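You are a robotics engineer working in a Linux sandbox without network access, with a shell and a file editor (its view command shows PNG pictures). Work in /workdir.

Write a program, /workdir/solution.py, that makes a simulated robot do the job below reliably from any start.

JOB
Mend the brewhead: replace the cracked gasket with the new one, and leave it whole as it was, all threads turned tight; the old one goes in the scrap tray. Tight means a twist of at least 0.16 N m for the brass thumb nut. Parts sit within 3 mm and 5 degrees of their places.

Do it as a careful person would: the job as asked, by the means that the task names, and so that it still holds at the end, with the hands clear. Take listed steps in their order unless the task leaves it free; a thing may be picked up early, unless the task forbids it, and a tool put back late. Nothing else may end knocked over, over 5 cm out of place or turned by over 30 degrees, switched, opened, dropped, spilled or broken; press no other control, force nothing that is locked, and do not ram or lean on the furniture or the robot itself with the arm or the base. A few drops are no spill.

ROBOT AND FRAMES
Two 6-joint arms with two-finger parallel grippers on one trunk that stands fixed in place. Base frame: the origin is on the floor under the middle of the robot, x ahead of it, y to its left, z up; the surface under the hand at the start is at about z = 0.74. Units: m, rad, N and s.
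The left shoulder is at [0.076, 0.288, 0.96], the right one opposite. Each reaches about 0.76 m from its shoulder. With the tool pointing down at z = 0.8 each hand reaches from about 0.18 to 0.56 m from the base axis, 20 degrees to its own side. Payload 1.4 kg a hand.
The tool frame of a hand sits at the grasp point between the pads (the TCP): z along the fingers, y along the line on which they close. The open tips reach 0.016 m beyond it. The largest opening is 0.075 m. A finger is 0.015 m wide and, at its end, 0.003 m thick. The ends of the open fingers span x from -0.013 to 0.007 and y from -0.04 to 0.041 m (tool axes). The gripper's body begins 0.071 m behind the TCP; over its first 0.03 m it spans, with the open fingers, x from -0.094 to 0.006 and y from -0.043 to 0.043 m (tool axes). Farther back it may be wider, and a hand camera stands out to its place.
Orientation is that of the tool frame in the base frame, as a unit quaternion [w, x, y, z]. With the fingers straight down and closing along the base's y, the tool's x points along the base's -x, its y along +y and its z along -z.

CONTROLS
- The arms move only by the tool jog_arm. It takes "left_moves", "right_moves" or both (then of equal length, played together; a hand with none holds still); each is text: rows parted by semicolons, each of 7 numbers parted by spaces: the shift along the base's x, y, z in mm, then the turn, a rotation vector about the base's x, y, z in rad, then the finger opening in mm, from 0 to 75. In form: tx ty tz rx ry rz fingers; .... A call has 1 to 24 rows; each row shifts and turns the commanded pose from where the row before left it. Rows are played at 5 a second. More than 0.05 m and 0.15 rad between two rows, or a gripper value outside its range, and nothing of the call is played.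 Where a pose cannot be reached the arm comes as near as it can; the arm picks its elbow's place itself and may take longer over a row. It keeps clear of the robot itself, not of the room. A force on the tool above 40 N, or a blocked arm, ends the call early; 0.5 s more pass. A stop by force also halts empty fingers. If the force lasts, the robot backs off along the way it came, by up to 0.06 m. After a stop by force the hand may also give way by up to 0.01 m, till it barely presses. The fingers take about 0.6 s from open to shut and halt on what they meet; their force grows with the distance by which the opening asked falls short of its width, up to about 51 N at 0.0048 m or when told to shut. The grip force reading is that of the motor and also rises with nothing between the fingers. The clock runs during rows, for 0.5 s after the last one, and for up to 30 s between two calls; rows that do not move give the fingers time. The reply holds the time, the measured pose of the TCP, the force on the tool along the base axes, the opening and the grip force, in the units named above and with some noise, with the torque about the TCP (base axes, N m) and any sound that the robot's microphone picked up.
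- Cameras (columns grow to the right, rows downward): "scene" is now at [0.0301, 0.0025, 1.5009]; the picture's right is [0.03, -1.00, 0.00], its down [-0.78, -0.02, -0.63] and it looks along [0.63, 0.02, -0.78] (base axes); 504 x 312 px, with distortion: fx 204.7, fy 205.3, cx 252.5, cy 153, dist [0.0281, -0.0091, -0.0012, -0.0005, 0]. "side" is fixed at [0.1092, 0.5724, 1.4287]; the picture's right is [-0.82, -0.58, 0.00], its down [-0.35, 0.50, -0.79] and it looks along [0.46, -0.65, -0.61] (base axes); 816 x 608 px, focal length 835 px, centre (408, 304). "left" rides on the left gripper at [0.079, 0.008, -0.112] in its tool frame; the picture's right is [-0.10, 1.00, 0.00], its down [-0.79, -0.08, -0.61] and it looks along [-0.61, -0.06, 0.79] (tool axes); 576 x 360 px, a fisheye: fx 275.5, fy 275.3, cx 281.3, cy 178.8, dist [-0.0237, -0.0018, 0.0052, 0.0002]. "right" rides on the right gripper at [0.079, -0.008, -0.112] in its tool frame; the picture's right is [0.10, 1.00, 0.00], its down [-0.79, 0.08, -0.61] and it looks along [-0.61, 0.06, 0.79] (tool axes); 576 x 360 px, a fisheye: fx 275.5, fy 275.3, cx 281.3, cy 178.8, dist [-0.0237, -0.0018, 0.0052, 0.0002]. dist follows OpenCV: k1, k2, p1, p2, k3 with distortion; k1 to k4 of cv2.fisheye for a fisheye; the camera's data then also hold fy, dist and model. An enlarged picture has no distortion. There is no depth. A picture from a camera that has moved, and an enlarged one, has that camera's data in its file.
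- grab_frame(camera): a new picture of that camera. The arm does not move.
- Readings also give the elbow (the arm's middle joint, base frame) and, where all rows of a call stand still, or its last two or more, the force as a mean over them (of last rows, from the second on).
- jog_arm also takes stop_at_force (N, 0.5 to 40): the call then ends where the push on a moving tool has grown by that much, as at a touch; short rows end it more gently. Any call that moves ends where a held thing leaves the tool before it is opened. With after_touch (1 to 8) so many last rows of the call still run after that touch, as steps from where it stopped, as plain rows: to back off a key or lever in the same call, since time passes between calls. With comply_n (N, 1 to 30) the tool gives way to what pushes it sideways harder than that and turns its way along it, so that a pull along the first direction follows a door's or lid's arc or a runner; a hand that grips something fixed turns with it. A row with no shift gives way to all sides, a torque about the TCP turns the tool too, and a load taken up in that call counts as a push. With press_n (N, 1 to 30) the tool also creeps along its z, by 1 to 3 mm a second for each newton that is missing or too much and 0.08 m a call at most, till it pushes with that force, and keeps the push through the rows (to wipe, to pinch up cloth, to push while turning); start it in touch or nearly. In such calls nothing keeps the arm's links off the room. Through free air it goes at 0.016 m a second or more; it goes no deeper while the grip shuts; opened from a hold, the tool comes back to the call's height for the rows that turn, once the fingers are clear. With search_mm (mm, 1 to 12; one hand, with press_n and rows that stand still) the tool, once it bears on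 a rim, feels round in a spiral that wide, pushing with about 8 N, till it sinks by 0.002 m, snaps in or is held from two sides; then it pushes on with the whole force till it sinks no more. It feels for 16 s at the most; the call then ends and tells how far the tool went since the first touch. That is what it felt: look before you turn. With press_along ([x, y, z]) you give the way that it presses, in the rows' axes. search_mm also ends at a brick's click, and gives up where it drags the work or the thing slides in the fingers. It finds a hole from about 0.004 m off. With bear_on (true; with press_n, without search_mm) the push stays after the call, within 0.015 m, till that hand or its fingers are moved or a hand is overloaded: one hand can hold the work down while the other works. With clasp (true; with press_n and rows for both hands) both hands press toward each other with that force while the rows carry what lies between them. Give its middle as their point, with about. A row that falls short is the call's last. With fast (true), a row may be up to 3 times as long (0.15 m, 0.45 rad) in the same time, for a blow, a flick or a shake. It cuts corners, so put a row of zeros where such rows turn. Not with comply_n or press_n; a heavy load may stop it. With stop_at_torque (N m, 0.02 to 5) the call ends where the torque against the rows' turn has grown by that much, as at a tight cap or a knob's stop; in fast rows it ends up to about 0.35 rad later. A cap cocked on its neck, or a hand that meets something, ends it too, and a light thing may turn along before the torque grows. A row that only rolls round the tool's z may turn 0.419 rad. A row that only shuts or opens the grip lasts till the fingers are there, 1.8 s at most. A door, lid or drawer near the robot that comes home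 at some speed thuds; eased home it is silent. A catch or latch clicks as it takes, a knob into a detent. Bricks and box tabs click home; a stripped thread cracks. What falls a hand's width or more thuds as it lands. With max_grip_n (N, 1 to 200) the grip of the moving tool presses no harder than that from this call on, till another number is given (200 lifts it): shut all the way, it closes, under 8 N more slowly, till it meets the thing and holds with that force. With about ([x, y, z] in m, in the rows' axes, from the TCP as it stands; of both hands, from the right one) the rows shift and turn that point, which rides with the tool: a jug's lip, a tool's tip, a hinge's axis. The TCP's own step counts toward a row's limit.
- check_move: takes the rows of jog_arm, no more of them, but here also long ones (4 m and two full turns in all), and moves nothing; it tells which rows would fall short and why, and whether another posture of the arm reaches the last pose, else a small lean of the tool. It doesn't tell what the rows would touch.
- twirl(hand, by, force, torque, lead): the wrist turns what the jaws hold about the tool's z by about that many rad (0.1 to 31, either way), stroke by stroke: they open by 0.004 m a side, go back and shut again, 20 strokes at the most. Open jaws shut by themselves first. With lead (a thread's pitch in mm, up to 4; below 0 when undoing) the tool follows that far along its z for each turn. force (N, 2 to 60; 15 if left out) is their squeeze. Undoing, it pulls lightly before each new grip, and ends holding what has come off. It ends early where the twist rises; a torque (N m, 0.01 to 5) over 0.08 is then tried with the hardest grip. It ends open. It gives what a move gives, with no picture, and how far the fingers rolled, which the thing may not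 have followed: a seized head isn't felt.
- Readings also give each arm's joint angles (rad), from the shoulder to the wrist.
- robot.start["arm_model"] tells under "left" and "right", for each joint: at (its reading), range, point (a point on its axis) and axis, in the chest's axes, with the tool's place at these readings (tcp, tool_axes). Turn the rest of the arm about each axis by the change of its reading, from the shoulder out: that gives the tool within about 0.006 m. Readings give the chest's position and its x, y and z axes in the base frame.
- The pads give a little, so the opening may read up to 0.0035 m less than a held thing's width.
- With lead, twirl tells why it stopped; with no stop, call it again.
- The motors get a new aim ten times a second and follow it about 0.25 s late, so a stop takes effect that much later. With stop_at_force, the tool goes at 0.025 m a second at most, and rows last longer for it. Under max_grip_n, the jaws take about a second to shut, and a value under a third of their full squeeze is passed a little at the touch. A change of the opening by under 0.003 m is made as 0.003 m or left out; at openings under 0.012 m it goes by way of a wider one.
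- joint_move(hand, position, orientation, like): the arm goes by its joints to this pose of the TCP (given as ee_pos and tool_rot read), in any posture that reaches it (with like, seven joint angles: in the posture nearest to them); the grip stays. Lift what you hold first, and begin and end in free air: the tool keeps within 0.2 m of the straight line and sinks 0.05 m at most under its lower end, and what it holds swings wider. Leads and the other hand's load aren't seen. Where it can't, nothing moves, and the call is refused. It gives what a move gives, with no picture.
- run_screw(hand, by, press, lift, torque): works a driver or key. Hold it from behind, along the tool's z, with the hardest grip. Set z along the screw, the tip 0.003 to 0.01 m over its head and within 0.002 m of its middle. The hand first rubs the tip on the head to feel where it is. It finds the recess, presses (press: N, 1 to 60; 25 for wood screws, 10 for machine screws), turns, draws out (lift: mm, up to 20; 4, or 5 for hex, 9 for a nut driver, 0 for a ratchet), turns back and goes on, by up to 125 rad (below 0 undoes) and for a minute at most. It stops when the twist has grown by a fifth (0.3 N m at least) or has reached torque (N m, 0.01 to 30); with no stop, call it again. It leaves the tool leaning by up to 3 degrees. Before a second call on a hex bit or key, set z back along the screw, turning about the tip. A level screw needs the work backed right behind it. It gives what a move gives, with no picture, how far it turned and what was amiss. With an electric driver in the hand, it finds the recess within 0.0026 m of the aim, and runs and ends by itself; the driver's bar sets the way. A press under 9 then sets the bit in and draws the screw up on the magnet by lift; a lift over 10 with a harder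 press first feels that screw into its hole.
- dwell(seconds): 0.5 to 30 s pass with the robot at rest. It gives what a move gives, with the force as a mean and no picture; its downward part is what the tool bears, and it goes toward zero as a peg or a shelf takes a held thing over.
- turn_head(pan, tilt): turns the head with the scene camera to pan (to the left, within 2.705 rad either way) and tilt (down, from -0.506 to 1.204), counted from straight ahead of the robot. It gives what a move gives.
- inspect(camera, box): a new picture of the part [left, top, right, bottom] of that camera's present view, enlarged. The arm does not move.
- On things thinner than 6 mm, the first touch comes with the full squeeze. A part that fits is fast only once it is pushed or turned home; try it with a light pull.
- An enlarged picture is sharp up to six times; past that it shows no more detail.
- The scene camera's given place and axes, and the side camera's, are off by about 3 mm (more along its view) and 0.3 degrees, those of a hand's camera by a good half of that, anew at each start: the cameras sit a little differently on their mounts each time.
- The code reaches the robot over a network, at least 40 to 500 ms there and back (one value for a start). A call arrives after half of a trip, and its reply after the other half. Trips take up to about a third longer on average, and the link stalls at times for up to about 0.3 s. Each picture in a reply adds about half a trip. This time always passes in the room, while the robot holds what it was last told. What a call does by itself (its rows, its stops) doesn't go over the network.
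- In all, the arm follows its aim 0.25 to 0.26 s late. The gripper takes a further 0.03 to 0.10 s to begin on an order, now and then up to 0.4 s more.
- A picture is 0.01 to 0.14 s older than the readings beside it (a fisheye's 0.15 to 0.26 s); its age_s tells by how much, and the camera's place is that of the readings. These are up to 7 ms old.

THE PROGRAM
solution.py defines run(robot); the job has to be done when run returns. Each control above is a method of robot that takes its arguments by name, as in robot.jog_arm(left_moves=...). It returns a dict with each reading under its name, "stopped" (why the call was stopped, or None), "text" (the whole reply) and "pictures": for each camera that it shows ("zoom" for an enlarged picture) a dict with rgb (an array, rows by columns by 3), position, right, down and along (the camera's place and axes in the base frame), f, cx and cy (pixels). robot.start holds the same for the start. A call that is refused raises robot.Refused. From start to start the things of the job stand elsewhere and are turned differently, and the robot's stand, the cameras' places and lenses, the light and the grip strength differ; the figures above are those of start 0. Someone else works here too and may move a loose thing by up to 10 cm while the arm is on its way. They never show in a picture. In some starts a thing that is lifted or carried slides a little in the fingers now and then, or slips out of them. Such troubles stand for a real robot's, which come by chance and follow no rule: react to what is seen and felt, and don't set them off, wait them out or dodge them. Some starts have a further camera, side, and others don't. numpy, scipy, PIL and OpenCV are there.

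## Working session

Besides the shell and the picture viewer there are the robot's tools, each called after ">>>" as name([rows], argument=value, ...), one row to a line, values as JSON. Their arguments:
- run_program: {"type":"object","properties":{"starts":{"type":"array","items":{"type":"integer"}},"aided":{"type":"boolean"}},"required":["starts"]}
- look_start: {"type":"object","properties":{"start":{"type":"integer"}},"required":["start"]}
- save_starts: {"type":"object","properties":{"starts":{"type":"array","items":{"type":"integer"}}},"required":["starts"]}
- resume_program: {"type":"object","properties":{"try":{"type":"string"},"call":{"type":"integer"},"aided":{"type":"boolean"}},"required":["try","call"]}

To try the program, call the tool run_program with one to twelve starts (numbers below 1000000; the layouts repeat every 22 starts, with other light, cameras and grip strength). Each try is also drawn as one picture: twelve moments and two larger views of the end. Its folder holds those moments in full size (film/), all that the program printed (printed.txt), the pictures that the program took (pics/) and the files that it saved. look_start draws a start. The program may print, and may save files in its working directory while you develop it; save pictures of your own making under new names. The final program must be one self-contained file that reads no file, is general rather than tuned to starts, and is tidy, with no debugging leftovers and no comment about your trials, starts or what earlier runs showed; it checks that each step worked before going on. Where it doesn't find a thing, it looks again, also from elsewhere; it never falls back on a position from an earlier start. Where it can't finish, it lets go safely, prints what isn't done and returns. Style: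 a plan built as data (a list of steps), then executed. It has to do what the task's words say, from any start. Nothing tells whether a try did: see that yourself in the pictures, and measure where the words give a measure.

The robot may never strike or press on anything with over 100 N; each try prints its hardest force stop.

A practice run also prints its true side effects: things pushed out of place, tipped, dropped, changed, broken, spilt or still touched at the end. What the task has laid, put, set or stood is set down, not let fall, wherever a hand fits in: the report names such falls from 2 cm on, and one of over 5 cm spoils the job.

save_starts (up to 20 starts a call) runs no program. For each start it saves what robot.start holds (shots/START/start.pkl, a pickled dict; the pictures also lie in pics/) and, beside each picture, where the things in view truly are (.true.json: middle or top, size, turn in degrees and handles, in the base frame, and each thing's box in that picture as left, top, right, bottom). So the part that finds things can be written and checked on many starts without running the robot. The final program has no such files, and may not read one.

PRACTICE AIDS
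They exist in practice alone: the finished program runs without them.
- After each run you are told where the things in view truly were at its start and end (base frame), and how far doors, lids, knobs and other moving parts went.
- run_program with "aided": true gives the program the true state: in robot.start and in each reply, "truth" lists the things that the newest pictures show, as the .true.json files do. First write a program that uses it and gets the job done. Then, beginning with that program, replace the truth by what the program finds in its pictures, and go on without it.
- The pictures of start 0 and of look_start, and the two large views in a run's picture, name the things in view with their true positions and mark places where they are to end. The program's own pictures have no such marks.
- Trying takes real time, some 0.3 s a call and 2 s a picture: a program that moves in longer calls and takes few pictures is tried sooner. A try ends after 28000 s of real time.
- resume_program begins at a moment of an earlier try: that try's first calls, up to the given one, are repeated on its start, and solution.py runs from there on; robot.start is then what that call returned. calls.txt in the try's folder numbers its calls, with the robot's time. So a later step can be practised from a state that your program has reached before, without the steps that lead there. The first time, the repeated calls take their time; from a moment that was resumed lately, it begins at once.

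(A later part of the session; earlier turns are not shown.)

View /workdir/pics/side_all.png

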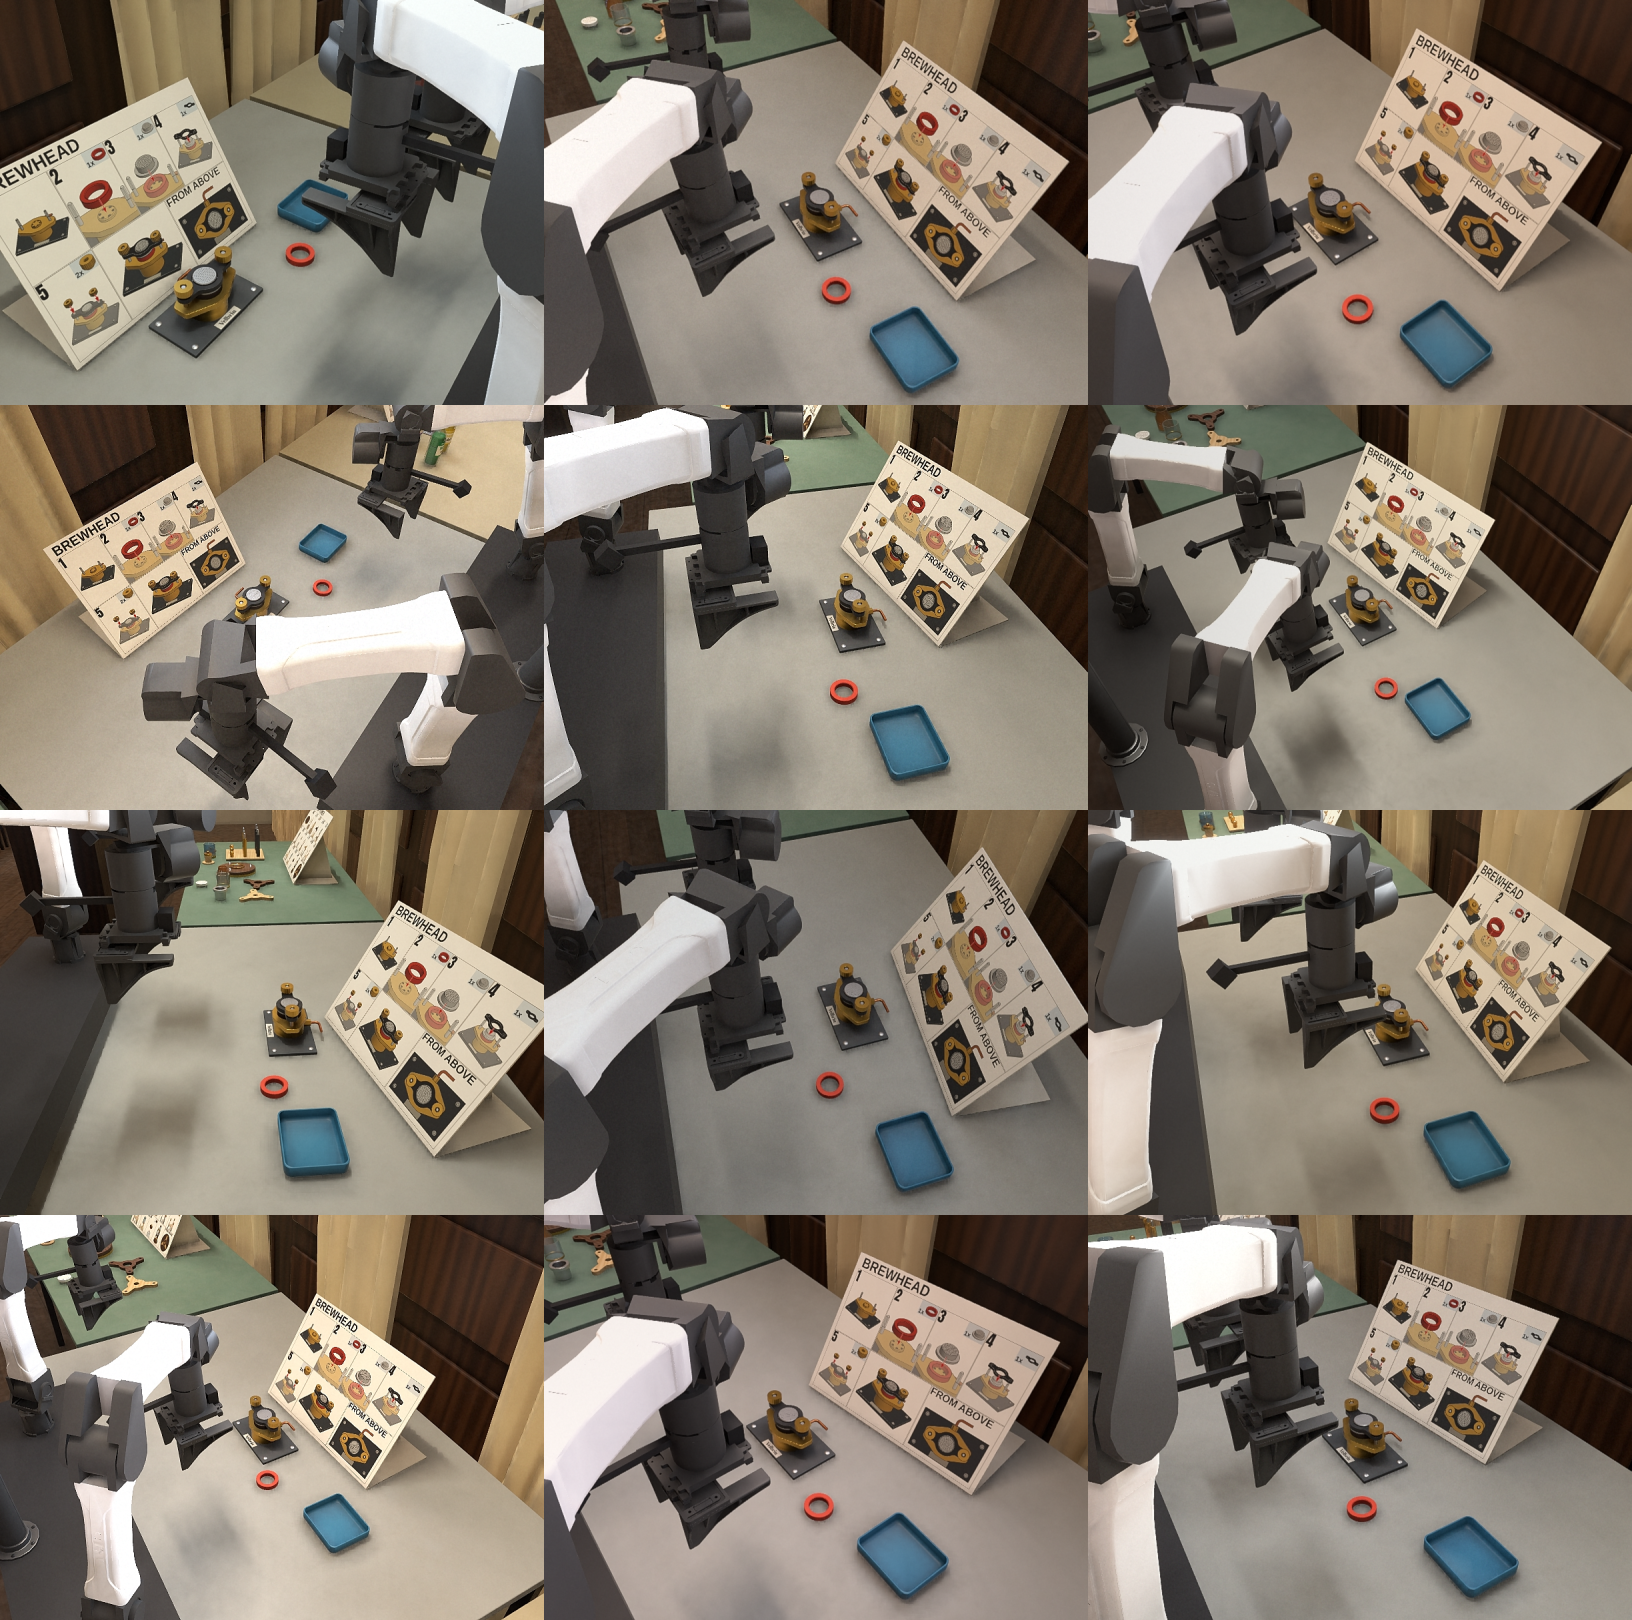

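View /workdir/pics/left_all.png

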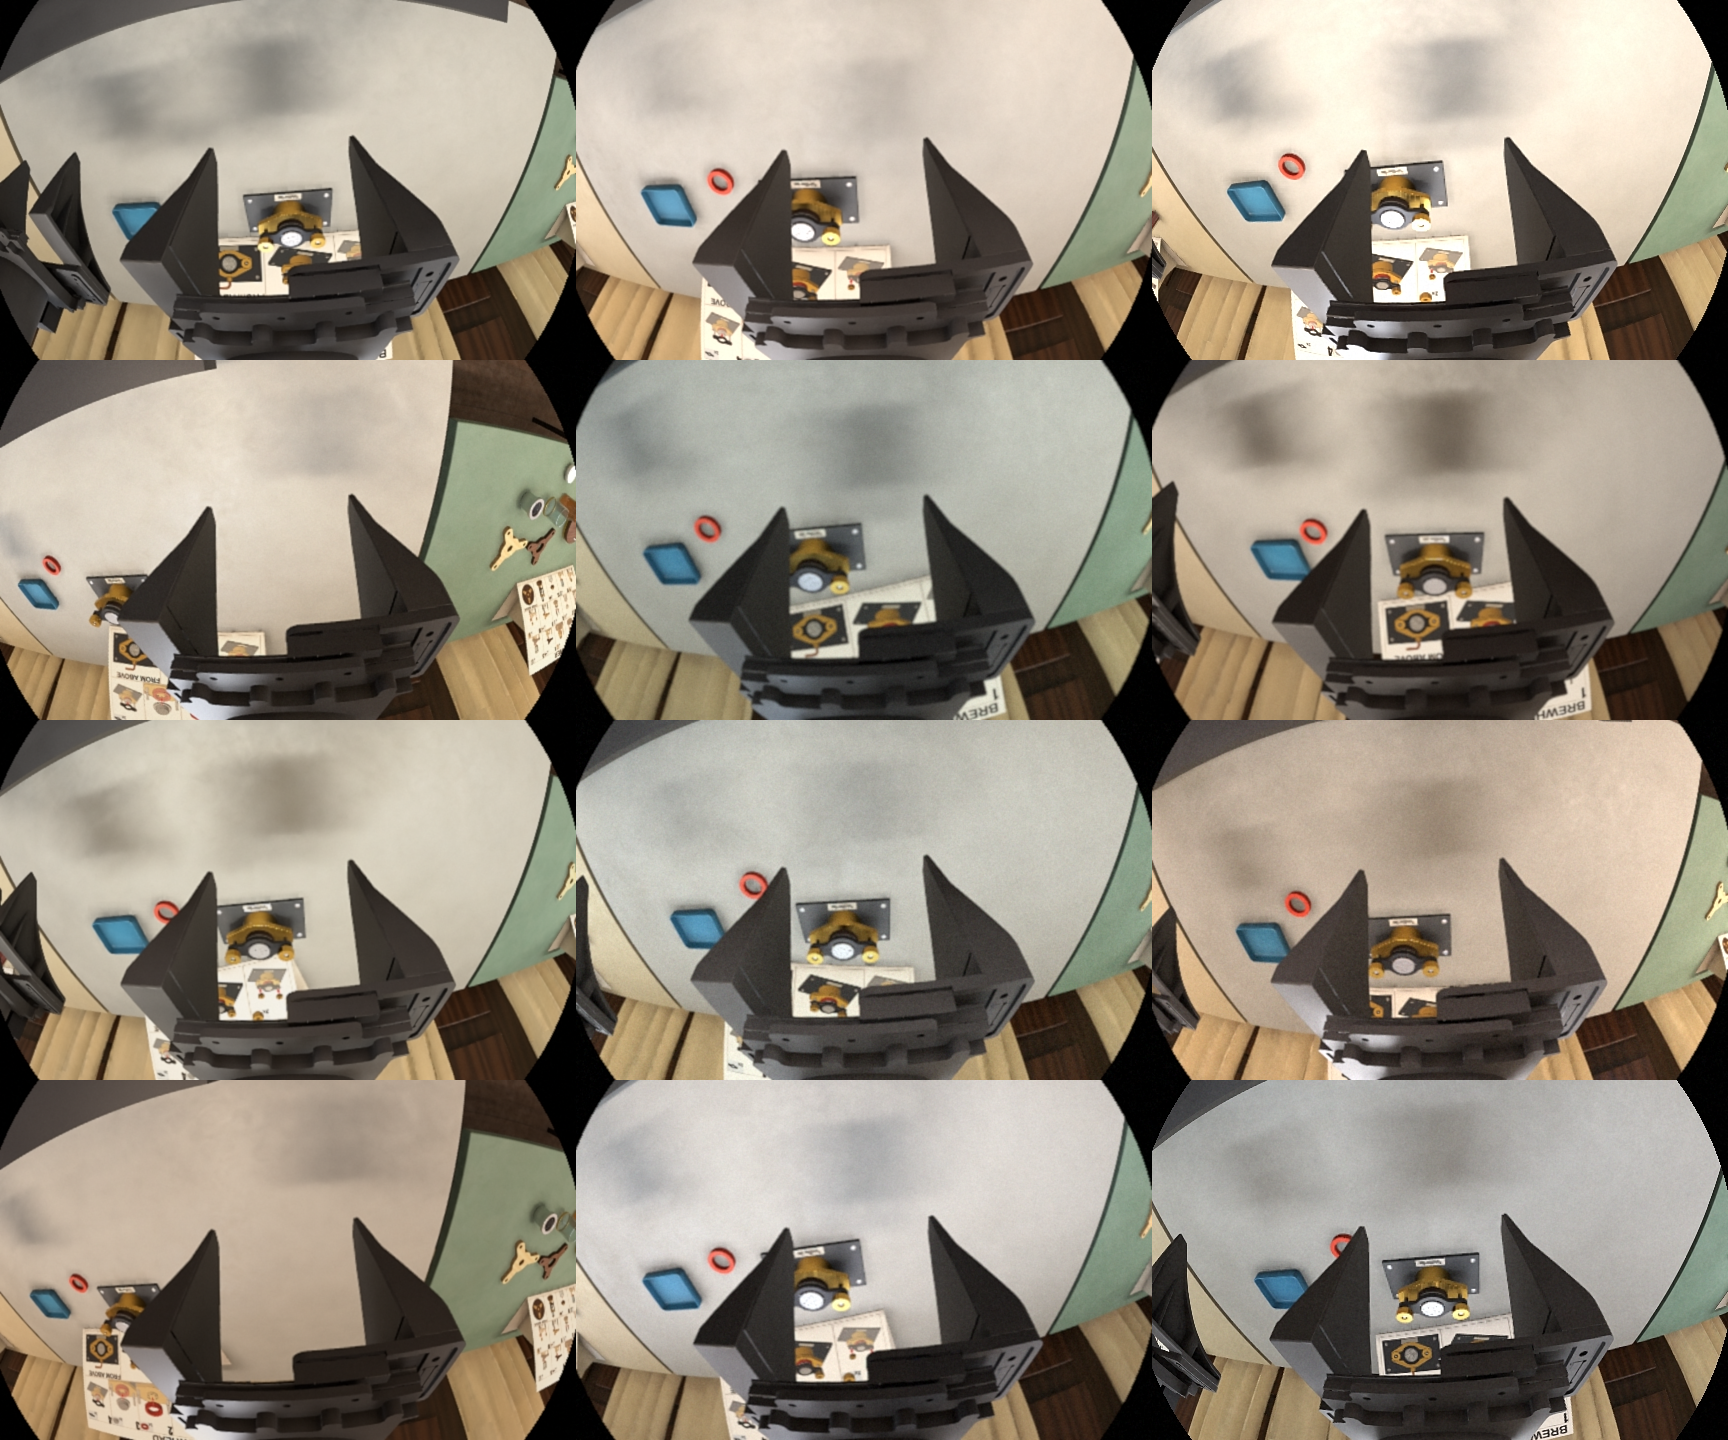

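View /workdir/pics/z.png

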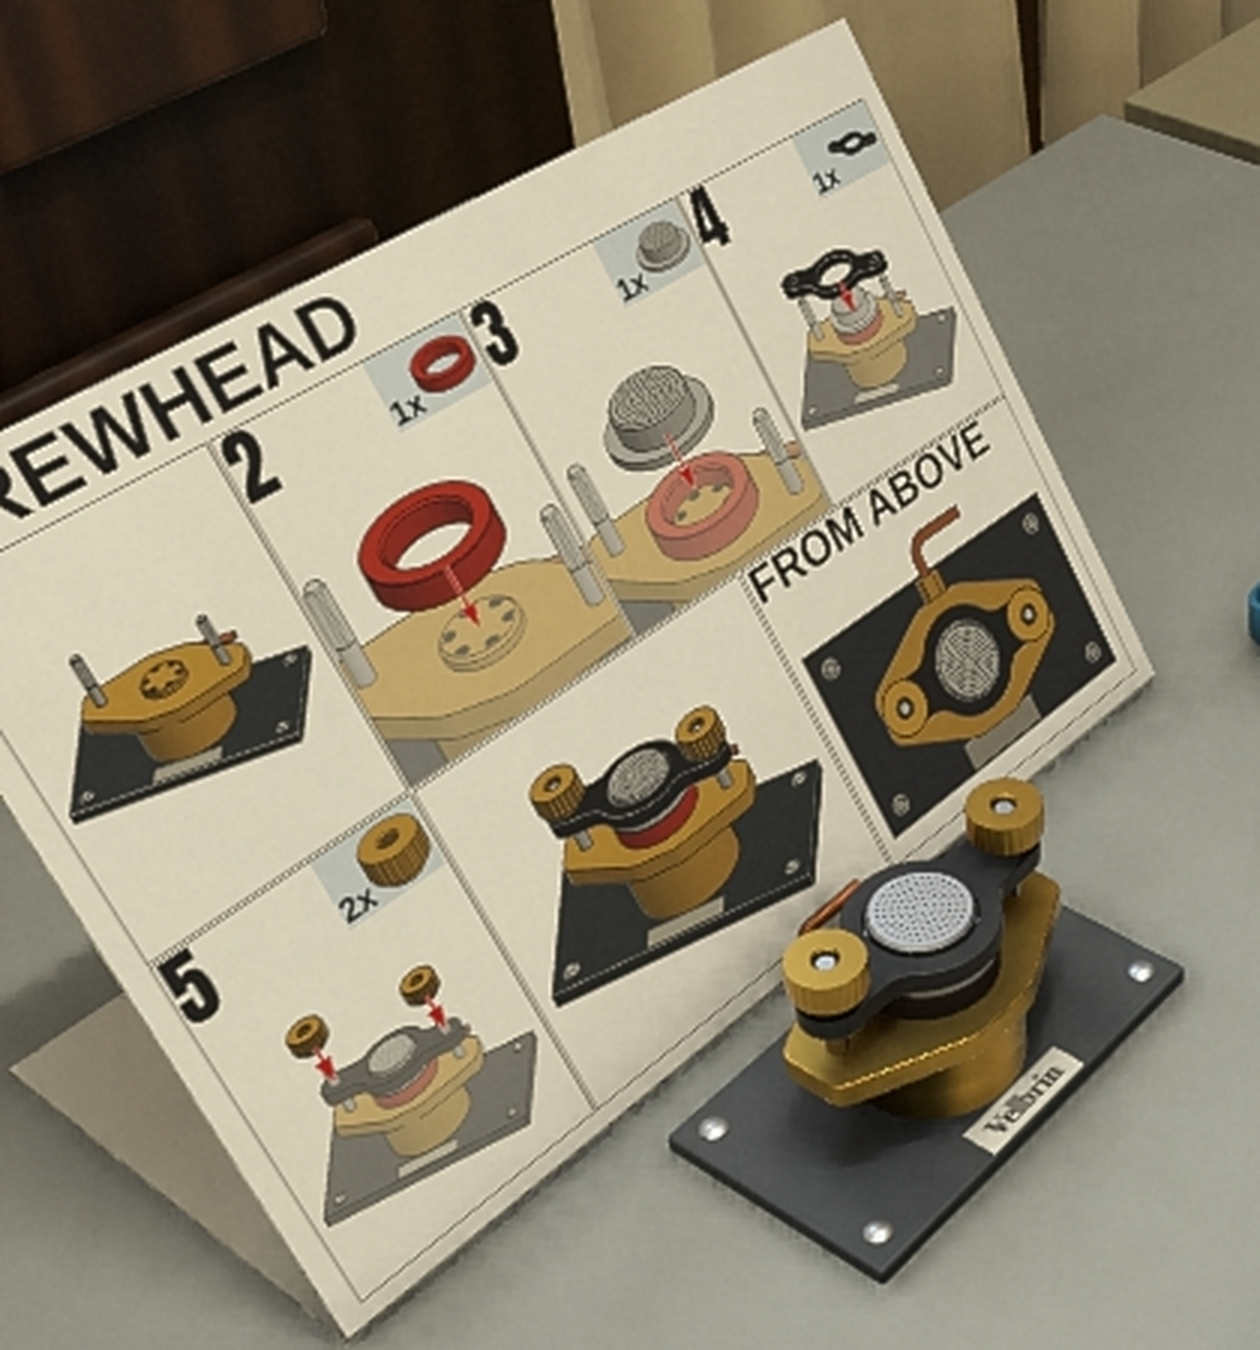

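```bash
mkdir -p /workdir/dev && cd /workdir && cat > dev/base0.py <<'EOF'
import math, pickle, time
import numpy as np, cv2
from scipy.spatial.transform import Rotation as Rot

DOWN = np.diag([-1.0, 1.0, -1.0])
def rv(v): return Rot.from_rotvec(v).as_matrix()
def logr(R): return Rot.from_matrix(R).as_rotvec()
def quat(q): return Rot.from_quat([q[1], q[2], q[3], q[0]]).as_matrix()
def att(yaw, lean): return rv([0, 0, math.radians(yaw)]) @ rv([0, -math.radians(lean), 0]) @ DOWN

class Log:
    def __init__(s, robot):
        s.r = robot; s.items = [('start', {}, robot.start)]; s.last = robot.start
    def __call__(s, name, **kw):
        t = time.time()
        out = getattr(s.r, name)(**kw)
        s.items.append((name, kw, out))
        if 'left_ee_pos' in out: s.last = out
        return out
    def save(s):
        pickle.dump(s.items, open('log.pkl', 'wb'))

class Arm:
    def __init__(s, L, side):
        s.L = L; s.side = side
        s.p, s.R = s.read(); s.w = 75
    def read(s):
        d = s.L.last
        return np.array(d[s.side + '_ee_pos']), quat(d[s.side + '_tool_rot'])
    def go(s, p, R, w=None, step=0.03, astep=0.12, hold=0, **kw):
        p = np.array(p, float)
        if w is not None: s.w = w
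        d = p - s.p; a = logr(R @ s.R.T)
        n = max(1, math.ceil(np.linalg.norm(d) / step), math.ceil(np.linalg.norm(a) / astep))
        row = ' '.join('%.4f' % v for v in [*(d / n * 1000), *(a / n), s.w])
        rows = [row] * n + ['0 0 0 0 0 0 %g' % s.w] * hold
        for i in range(0, len(rows), 24):
            out = s.L('jog_arm', **{s.side + '_moves': ';'.join(rows[i:i + 24])}, **kw)
        s.p, s.R = p, R
        pp, RR = s.read()
        print(s.side, 't', out['time_s'], 'err mm', ((pp - p) * 1000).round(1), 'deg', np.degrees(logr(RR @ R.T)).round(2), 'q', out[s.side + '_joint angles'], 'F', out[s.side + '_force'], out['stopped'])
        return out
EOF
cat dev/base0.py > solution.py; cat >> solution.py <<'EOF'

def run(robot):
    L = Log(robot)
    A = Arm(L, 'left')
    o = L('inspect', camera='side', box=[220, 360, 400, 540]); print(o.keys(), o['text'], {k: (v if k != 'rgb' else v.shape) for k, v in o['pictures']['zoom'].items()})
    o = A.go([0.50, 0.15, 0.90], att(-19, 20)); print(o.keys(), o['text'], list(o['pictures']))
    o = L('grab_frame', camera='left'); print(o.keys(), o['text'], list(o['pictures']))
    o = L('inspect', camera='left', box=[180, 30, 390, 240]); print(o.keys(), o['text'], {k: (v if k != 'rgb' else v.shape) for k, v in o['pictures']['zoom'].items()})
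    o = L('inspect', camera='left', box=[0, 0, 576, 360]); print({k: (v if k != 'rgb' else v.shape) for k, v in o['pictures']['zoom'].items()})
    o = A.go([0.55, 0.13, 0.87], att(-19, 25))
    L('grab_frame', camera='left')
    o = L('inspect', camera='left', box=[130, 0, 440, 200]); print({k: (v if k != 'rgb' else v.shape) for k, v in o['pictures']['zoom'].items()})
    L('grab_frame', camera='side')
    L('grab_frame', camera='scene')
    o = L('check_move', left_moves='0 0 0 0 0.43 0 75'); print(o)
    o = L('dwell', seconds=1); print(o['text'])
    L.save()
EOF
```

```text
(no output)
```

>>> run_program(starts=[0], aided=true)

```text
start 0: the program ran to its end; ended at 6 s after 12 calls; force stops 0; side effects: none; picture: runs/002_start0/film.png
truly, at the start (base frame, m): new gasket middle [0.496, -0.061, 0.746], turned -95.0 degrees; shower screen middle [0.55, 0.13, 0.807], turned -90.0 degrees; black clamp plate middle [0.55, 0.13, 0.81], turned -90.0 degrees; brass thumb nut middle [0.55, 0.176, 0.824], turned -90.0 degrees; brass thumb nut middle [0.55, 0.084, 0.824], turned -90.0 degrees; cracked gasket middle [0.55, 0.13, 0.796], turned -90.0 degrees; scrap tray top [0.55, -0.19, 0.744], turned -90.0 degrees; scrap tray middle [0.55, -0.19, 0.752], turned -90.0 degrees
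truly, at the end (base frame, m): new gasket middle [0.496, -0.061, 0.746], turned -95.0 degrees; shower screen middle [0.55, 0.13, 0.807], turned -90.0 degrees; black clamp plate middle [0.55, 0.13, 0.81], turned -90.0 degrees; brass thumb nut middle [0.55, 0.176, 0.824], turned -90.0 degrees; brass thumb nut middle [0.55, 0.084, 0.824], turned -90.0 degrees; cracked gasket middle [0.55, 0.13, 0.796], turned -90.0 degrees; scrap tray top [0.55, -0.19, 0.744], turned -90.0 degrees; leaflet middle [0.715, 0.119, 0.873], turned -92.0 degrees; scrap tray middle [0.55, -0.19, 0.752], turned -90.0 degrees
osture; short by 0.0 m and 0.192 rad; no clear posture reaches the last pose from here; it does with the tool turned by [0.122, -0.227, 0.035] rad about the base axes)", 'left hand would fall short': "row 1 (row 1: the arm can't take that pose from this posture; short by 0.0 m and 0.192 rad; no clear posture reaches the last pose from here; it does with the tool turned by [0.122, -0.227, 0.035] rad about the base axes)", 'truth': [{'name': 'new gasket', 'centre': [0.496, -0.061, 0.746], 'size': [0.052, 0.052, 0.012], 'yaw': -95.0, 'tilt': 0, 'foot_top_z': [0.74, 0.752]}, {'name': 'shower screen', 'centre': [0.55, 0.13, 0.807], 'size': [0.052, 0.052, 0.022], 'yaw': -90.0, 'tilt': 0, 'foot_top_z': [0.796, 0.818]}, {'name': 'black clamp plate', 'centre': [0.55, 0.13, 0.81], 'size': [0.116, 0.056, 0.009], 'yaw': -90.0, 'tilt': 0, 'foot_top_z': [0.806, 0.815]}, {'name': 'brass thumb nut', 'centre': [0.55, 0.176, 0.824], 'size': [0.028, 0.028, 0.017], 'yaw': -90.0, 'tilt': 0, 'foot_top_z': [0.815, 0.832]}, {'name': 'brass thumb nut', 'centre': [0.55, 0.084, 0.824], 'size': [0.028, 0.028, 0.017], 'yaw': -90.0, 'tilt': 0, 'foot_top_z': [0.815, 0.832]}, {'name': 'cracked gasket', 'centre':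 [0.55, 0.13, 0.796], 'size': [0.052, 0.052, 0.012], 'yaw': -90.0, 'tilt': 0, 'foot_top_z': [0.79, 0.802]}, {'name': 'scrap tray', 'top': [0.55, -0.19, 0.744], 'size': [0.112, 0.092], 'yaw': -90.0}, {'name': 'leaflet', 'centre': [0.715, 0.119, 0.873], 'size': [0.42, 0.193, 0.265], 'yaw': -92.0, 'tilt': 0, 'foot_top_z': [0.74, 1.005]}, {'name': 'scrap tray', 'centre': [0.55, -0.19, 0.752], 'size': [0.12, 0.1, 0.025], 'yaw': -90.0, 'tilt': 0, 'foot_top_z': [0.74, 0.765]}], 'pictures': {}}
time_s: 6.2
left_ee_pos: [0.5482, 0.1307, 0.8706]
left_tool_rot: [0.213, 0.162, 0.963, -0.035]
left_force: [-2.5, 0.6, 0.2]
left_mean force: [-2.81, 1.02, -0.16]
left_ft_torque: [0.01, 0.03, 0.03]
left_width: 0.0751
left_grip_force: 0.1
left_joint angles: [0.335, 0.785, 0.0, 1.183, 0.738, 1.574, 0.002]
left_elbow: [0.2548, 0.2319, 1.1472]
right_ee_pos: [0.2592, -0.0853, 0.994]
right_tool_rot: [0.0, -0.002, 1.0, -0.002]
right_force: [-1.0, -0.4, -0.4]
right_mean force: [0.15, 0.14, 0.07]
right_ft_torque: [0.04, 0.01, 0.05]
right_width: 0.0751
right_grip_force: 0.0
right_joint angles: [0.724, 0.204, 0.0, 1.546, 1.395, 1.574, 0.721]
right_elbow: [0.1151, -0.2509, 1.219]
chest position: [0.0, 0.0001, 0.9601]
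chest axes: [[1.0, 0.0, 0.0], [0.0, 1.0, 0.0], [0.0, 0.0, 1.0]]
head pan, tilt: [0.031, 0.888]
```

```bash
cd /workdir; ls -R runs/002_start0 | head -60; cat runs/002_start0/calls.txt | cut -c1-200; cut -c1-700 runs/002_start0/printed.txt | grep -v '^right_' | head -70
```

```text
runs/002_start0:
calls.txt
film
film.png
log.pkl
pics
printed.txt
solution.py

runs/002_start0/film:
00_0s.png
01_0s.png
02_0s.png
03_5s.png
04_5s.png
05_5s.png
06_5s.png
07_5s.png
08_5s.png
09_6s.png
10_6s.png
11_6s.png

runs/002_start0/pics:
000_left.json
000_left.png
000_right.json
000_right.png
000_scene.json
000_scene.png
000_side.json
000_side.png
001_zoom.json
001_zoom.png
003_left.json
003_left.png
004_zoom.json
004_zoom.png
005_zoom.json
005_zoom.png
007_left.json
007_left.png
008_zoom.json
008_zoom.png
009_side.json
009_side.png
010_scene.json
010_scene.png
1 0.1 s inspect
2 2.7 s jog_arm
3 2.8 s grab_frame
4 2.9 s inspect
5 3.0 s inspect
6 4.2 s jog_arm
7 4.2 s grab_frame
8 4.3 s inspect
9 4.5 s grab_frame
10 4.6 s grab_frame
11 4.7 s check_move
12 6.2 s dwell
dict_keys(['stopped', 'text', '3.38 times; it has an f, cx and cy of its own', 'truth', 'pictures']) 3.38 times; it has an f, cx and cy of its own {'position': array([0.1092, 0.5724, 1.4287]), 'right': array([-0.8166, -0.5771,  0.    ]), 'down': array([-0.3502,  0.4955, -0.7949]), 'along': array([ 0.4587, -0.6491, -0.6068]), 'f': 2821.2, 'cx': 739.0, 'cy': -189.2, 'age_s': 0.033, 'rgb': (608, 816, 3)}
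left t 2.7 err mm [-3.7 -2.   1.8] deg [0.2  0.13 0.1 ] q [0.337, 0.613, 0.0, 1.33, 0.853, 1.574, 0.003] F [2.2, -1.2, 0.3] None
dict_keys(['stopped', 'text', 'time_s', 'left_ee_pos', 'left_tool_rot', 'left_force', 'left_ft_torque', 'left_width', 'left_grip_force', 'left_joint angles', 'left_elbow', 'right_ee_pos', 'right_tool_rot', 'right_force', 'right_ft_torque', 'right_width', 'right_grip_force', 'right_joint angles', 'right_elbow', "left joints allow a turn about the tool's z of", 'chest position', 'chest axes', 'head pan, tilt', 'truth', 'pictures']) time_s: 2.7
left_ee_pos: [0.4963, 0.148, 0.9018]
left_tool_rot: [0.17, 0.162, 0.972, -0.027]
left_force: [2.2, -1.2, 0.3]
left_ft_torque: [-0.05, 0.06, 0.01]
left_width: 0.0751
left_grip_force: 0.1
left_joint angles: [0.337, 0.613, 0.0, 1.33, 0.853, 1.574, 0.003]
left_elbow: [0.222, 0.2431, 1.1761]
left joints allow a turn about the tool's z of: [2.094, -2.094]
chest position: [0.0, 0.0001, 0.9601]
chest axes: [[1.0, 0.0, 0.0], [0.0, 1.0, 0.0], [0.0, 0.0, 1.0]]
head pan, tilt: [0.031, 0.888] []
dict_keys(['stopped', 'text', 'taken', 'truth', 'pictures']) taken ['left']
dict_keys(['stopped', 'text', '2.30 times; it has an f, cx and cy of its own', 'truth', 'pictures']) 2.30 times; it has an f, cx and cy of its own {'position': array([0.3941, 0.193 , 0.9809]), 'right': array([0.4078, 0.9123, 0.0351]), 'down': array([ 0.4787, -0.2465,  0.8426]), 'along': array([ 0.7775, -0.3269, -0.5374]), 'f': 632.6, 'cx': 276.3, 'cy': 416.9, 'age_s': 0.184, 'rgb': (576, 576, 3)}
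{'position': array([0.3943, 0.1932, 0.9807]), 'right': array([0.4073, 0.9126, 0.0349]), 'down': array([ 0.4793, -0.2462,  0.8424]), 'along': array([ 0.7774, -0.3265, -0.5377]), 'f': 134.3, 'cx': 287.8, 'cy': 287.8, 'age_s': 0.184, 'rgb': (576, 576, 3)}
left t 4.2 err mm [-1.8  0.4  0.4] deg [ 0.22  0.02 -0.05] q [0.335, 0.785, 0.0, 1.183, 0.738, 1.574, 0.002] F [-7.2, 2.7, -1.7] None
{'position': array([0.4397, 0.177 , 0.9396]), 'right': array([0.4081, 0.9118, 0.0434]), 'down': array([ 0.405 , -0.2235,  0.8866]), 'along': array([ 0.8181, -0.3443, -0.4606]), 'f': 368.0, 'cx': 278.5, 'cy': 439.2, 'age_s': 0.159, 'rgb': (576, 576, 3)}
{'stopped': None, 'text': "left hand would fall short: row 1 (row 1: the arm can't take that pose from this posture; short by 0.0 m and 0.192 rad; no clear posture reaches the last pose from here; it does with the tool turned by [0.122, -0.227, 0.035] rad about the base axes)", 'left hand would fall short': "row 1 (row 1: the arm can't take that pose from this posture; short by 0.0 m and 0.192 rad; no clear posture reaches the last pose from here; it does with the tool turned by [0.122, -0.227, 0.035] rad about the base axes)", 'truth': [{'name': 'new gasket', 'centre': [0.496, -0.061, 0.746], 'size': [0.052, 0.052, 0.012], 'yaw': -95.0, 'tilt': 0, 'foot_top_z': [0.74, 0.752]}, {'name': 'sho
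time_s: 6.2
left_ee_pos: [0.5482, 0.1307, 0.8706]
left_tool_rot: [0.213, 0.162, 0.963, -0.035]
left_force: [-2.5, 0.6, 0.2]
left_mean force: [-2.81, 1.02, -0.16]
left_ft_torque: [0.01, 0.03, 0.03]
left_width: 0.0751
left_grip_force: 0.1
left_joint angles: [0.335, 0.785, 0.0, 1.183, 0.738, 1.574, 0.002]
left_elbow: [0.2548, 0.2319, 1.1472]
chest position: [0.0, 0.0001, 0.9601]
chest axes: [[1.0, 0.0, 0.0], [0.0, 1.0, 0.0], [0.0, 0.0, 1.0]]
head pan, tilt: [0.031, 0.888]
```

View /workdir/runs/002_start0/film.png

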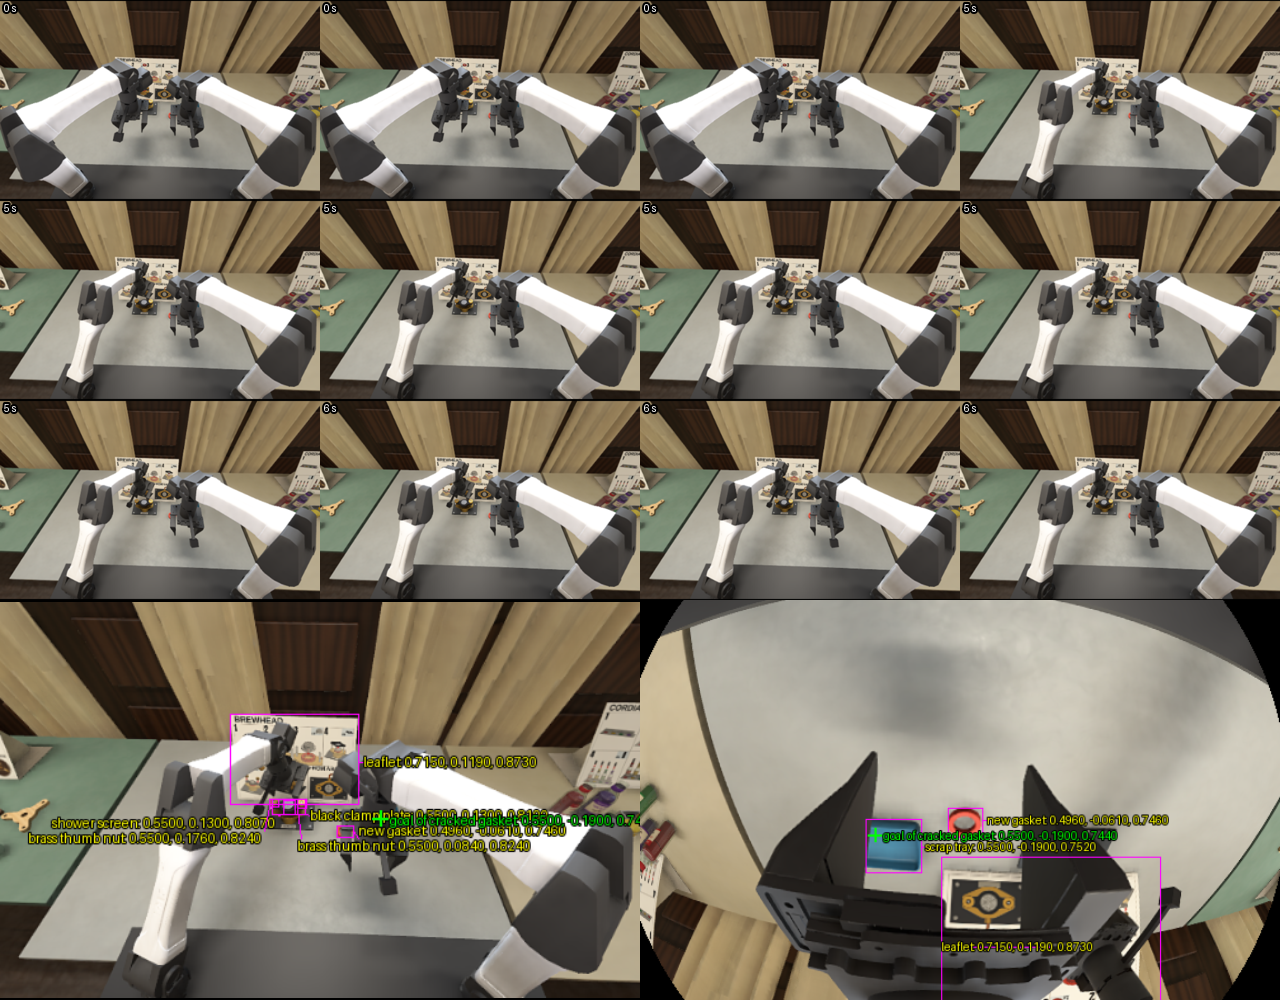

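```bash
cd /workdir && cat > dev/mont.py <<'EOF'
import sys, numpy as np
from PIL import Image, ImageDraw
def mont(items, out, cols=3, h=480):
    ims=[]
    for it in items:
        if isinstance(it,str): im=Image.open(it).convert('RGB'); name=it.split('/')[-1]
        elif isinstance(it,tuple): im=Image.fromarray(it[1]); name=it[0]
        else: im=Image.fromarray(it); name=''
        if h: im=im.resize((round(im.width*h/im.height),h),Image.LANCZOS)
        ImageDraw.Draw(im).text((3,3),name,fill=(0,255,255))
        ims.append(im)
    rows=[ims[i:i+cols] for i in range(0,len(ims),cols)]
    W=max(sum(i.width for i in r) for r in rows); H=sum(max(i.height for i in r) for r in rows)
    M=Image.new('RGB',(W,H)); y=0
    for r in rows:
        x=0
        for i in r: M.paste(i,(x,y)); x+=i.width
        y+=max(i.height for i in r)
    M.save(out)
if __name__=='__main__':
    mont(sys.argv[3:], '/workdir/pics/m.png', int(sys.argv[1]), int(sys.argv[2]))
EOF
cd runs/002_start0/pics; python3 /workdir/dev/mont.py 2 576 004_zoom.png 007_left.png 008_zoom.png 001_zoom.png
```

```text
(no output)
```

View /workdir/pics/m.png

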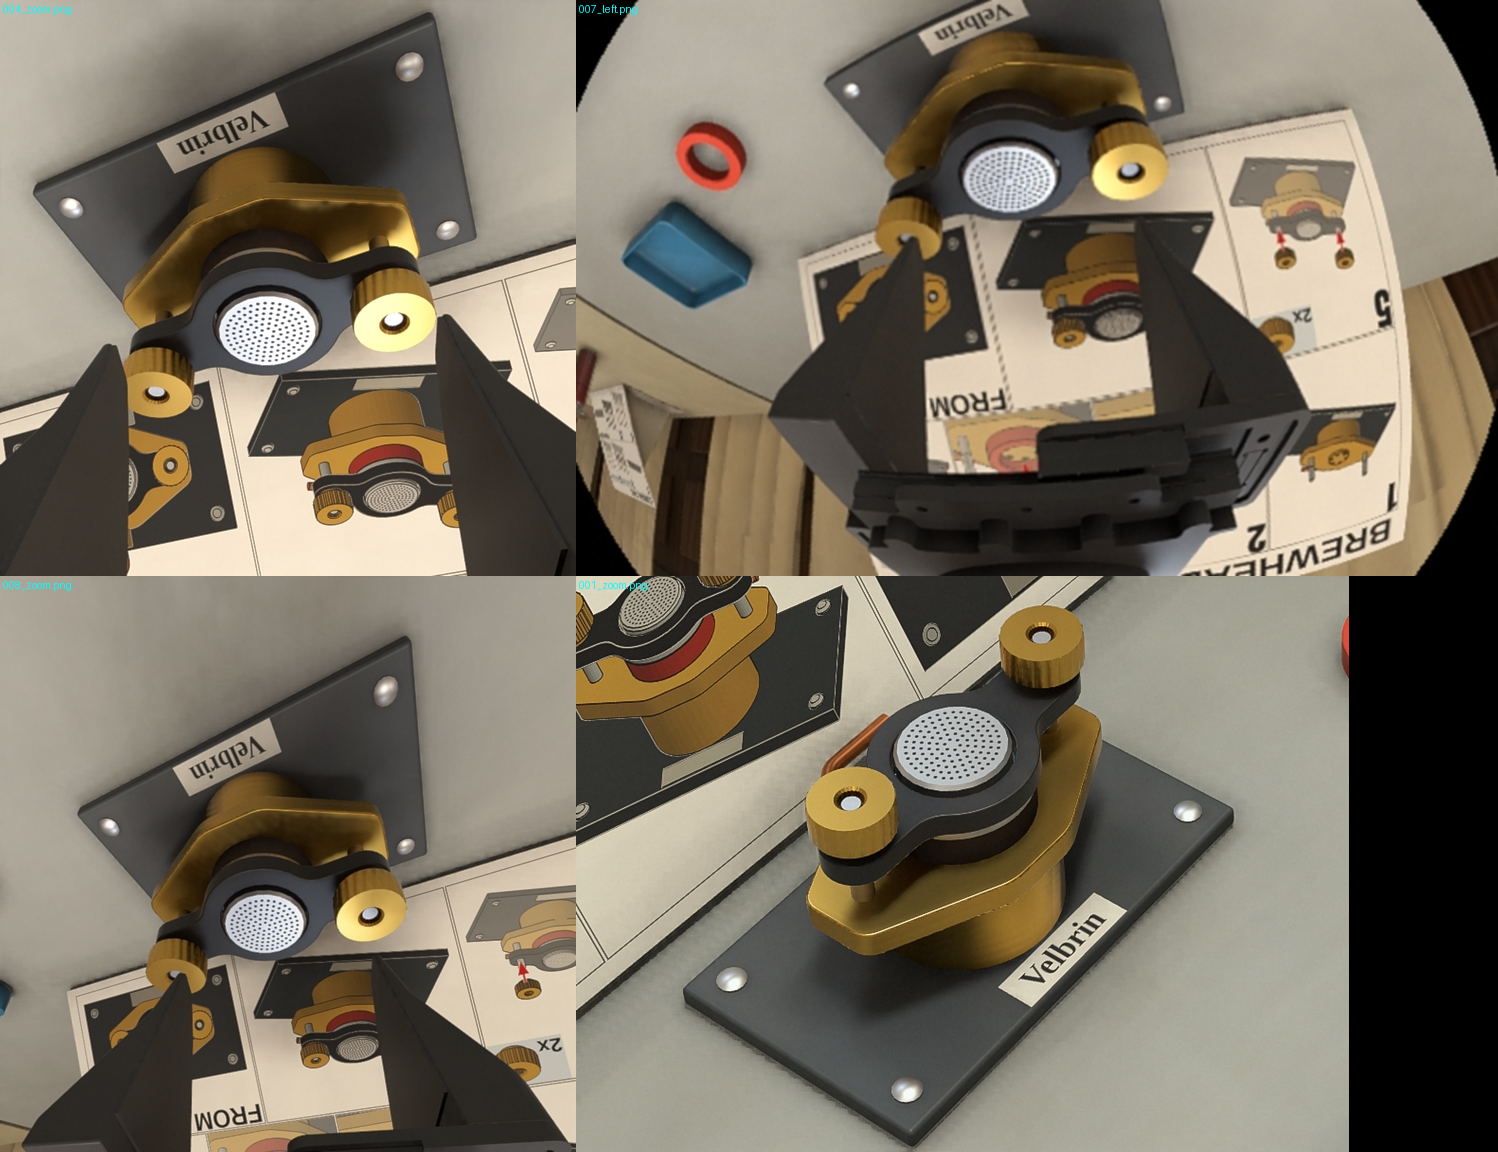

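```bash
cd /workdir && cat >> dev/base0.py <<'EOF'

def fish(pic, P):
    P = np.atleast_2d(P) - pic['position']
    x, y, z = P @ pic['right'], P @ pic['down'], P @ pic['along']
    r = np.hypot(x, y); th = np.arctan2(r, z); k = pic['dist']
    d = th * (1 + k[0] * th**2 + k[1] * th**4 + k[2] * th**6 + k[3] * th**8) / np.maximum(r, 1e-9)
    return np.c_[pic['f'] * x * d + pic['cx'], pic['fy'] * y * d + pic['cy']]

def handpic(L, A):
    s = L.r.start; pic = dict(s['pictures'][A.side])
    p0, R0 = np.array(s[A.side + '_ee_pos']), quat(s[A.side + '_tool_rot'])
    p, R = A.read(); D = R @ R0.T
    pic['position'] = p + D @ (pic['position'] - p0)
    for k in ('right', 'down', 'along'): pic[k] = D @ pic[k]
    return pic

def zoom(L, A, P, pad=15):
    uv = fish(handpic(L, A), P)
    lo = np.maximum(uv.min(0) - pad, 0); hi = np.minimum(uv.max(0) + pad, [576, 360])
    return L('inspect', camera=A.side, box=[int(lo[0]), int(lo[1]), int(hi[0]), int(hi[1])])

def sidezoom(L, p, half=60):
    pic = L.r.start['pictures'].get('side')
    if pic is None: return
    d = np.array(p) - pic['position']; z = d @ pic['along']
    u, v = pic['f'] * (d @ pic['right']) / z + pic['cx'], pic['f'] * (d @ pic['down']) / z + pic['cy']
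    return L('inspect', camera='side', box=[int(max(0,u - half * 1.33)), int(max(0,v - half)), int(min(816,u + half * 1.33)), int(min(608,v + half))])

HEAD = np.array([[0.55 + a, 0.13 + b, 0.74] for a in (-.05, .05) for b in (-.085, .085)] + [[.55, .07, .835], [.55, .19, .835]])
EOF
cat dev/base0.py > solution.py; cat >> solution.py <<'EOF'

def run(robot):
    L = Log(robot)
    A = Arm(L, 'left'); B = Arm(L, 'right')
    B.go([0.28, -0.33, 0.97], att(0, 0))
    A.go([0.28, 0.38, 0.97], att(0, 0))
    L('turn_head', pan=0.0, tilt=1.0)
    L('grab_frame', camera='scene')
    L('inspect', camera='scene', box=[150, 90, 350, 220])
    sidezoom(L, [0.55, 0.13, 0.78], 75)
    A.go([0.33, 0.30, 0.90], att(0, 0), hold=3)
    for w in (75, 52, 28, 0):
        A.go(A.p, A.R, w, hold=2)
        L('inspect', camera='left', box=[190, 110, 380, 300])
    sidezoom(L, A.p + [0.02, 0, 0.04], 90)
    A.go(A.p, A.R, 75)
    for p, y, l in [([0.44, 0.13, 0.90], 0, 0), ([0.45, 0.13, 0.82], 0, 20), ([0.47, 0.13, 0.80], 0, 48), ([0.5, 0.20, 0.86], -60, 20),
                    ([0.54, 0.24, 0.81], -80, 45), ([0.54, 0.2, 0.87], -80, 15), ([0.52, 0.10, 0.87], 50, 20), ([0.55, 0.084, 0.87], 30, 25), ([0.55, 0.084, 0.87], -24, 25), ([0.55, 0.084, 0.87], -80, 25),
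                    ([0.55, 0.176, 0.87], -80, 20), ([0.55, 0.176, 0.87], -14, 20), ([0.55, 0.176, 0.87], 50, 20)]:
        A.go(p, att(y, l), hold=3)
        zoom(L, A, HEAD)
        L('dwell', seconds=0.5)
    A.go([0.48, 0.15, 0.95], att(0, 30), hold=3)
    L('grab_frame', camera='left')
    L.save()
EOF
```

```text
(no output)
```

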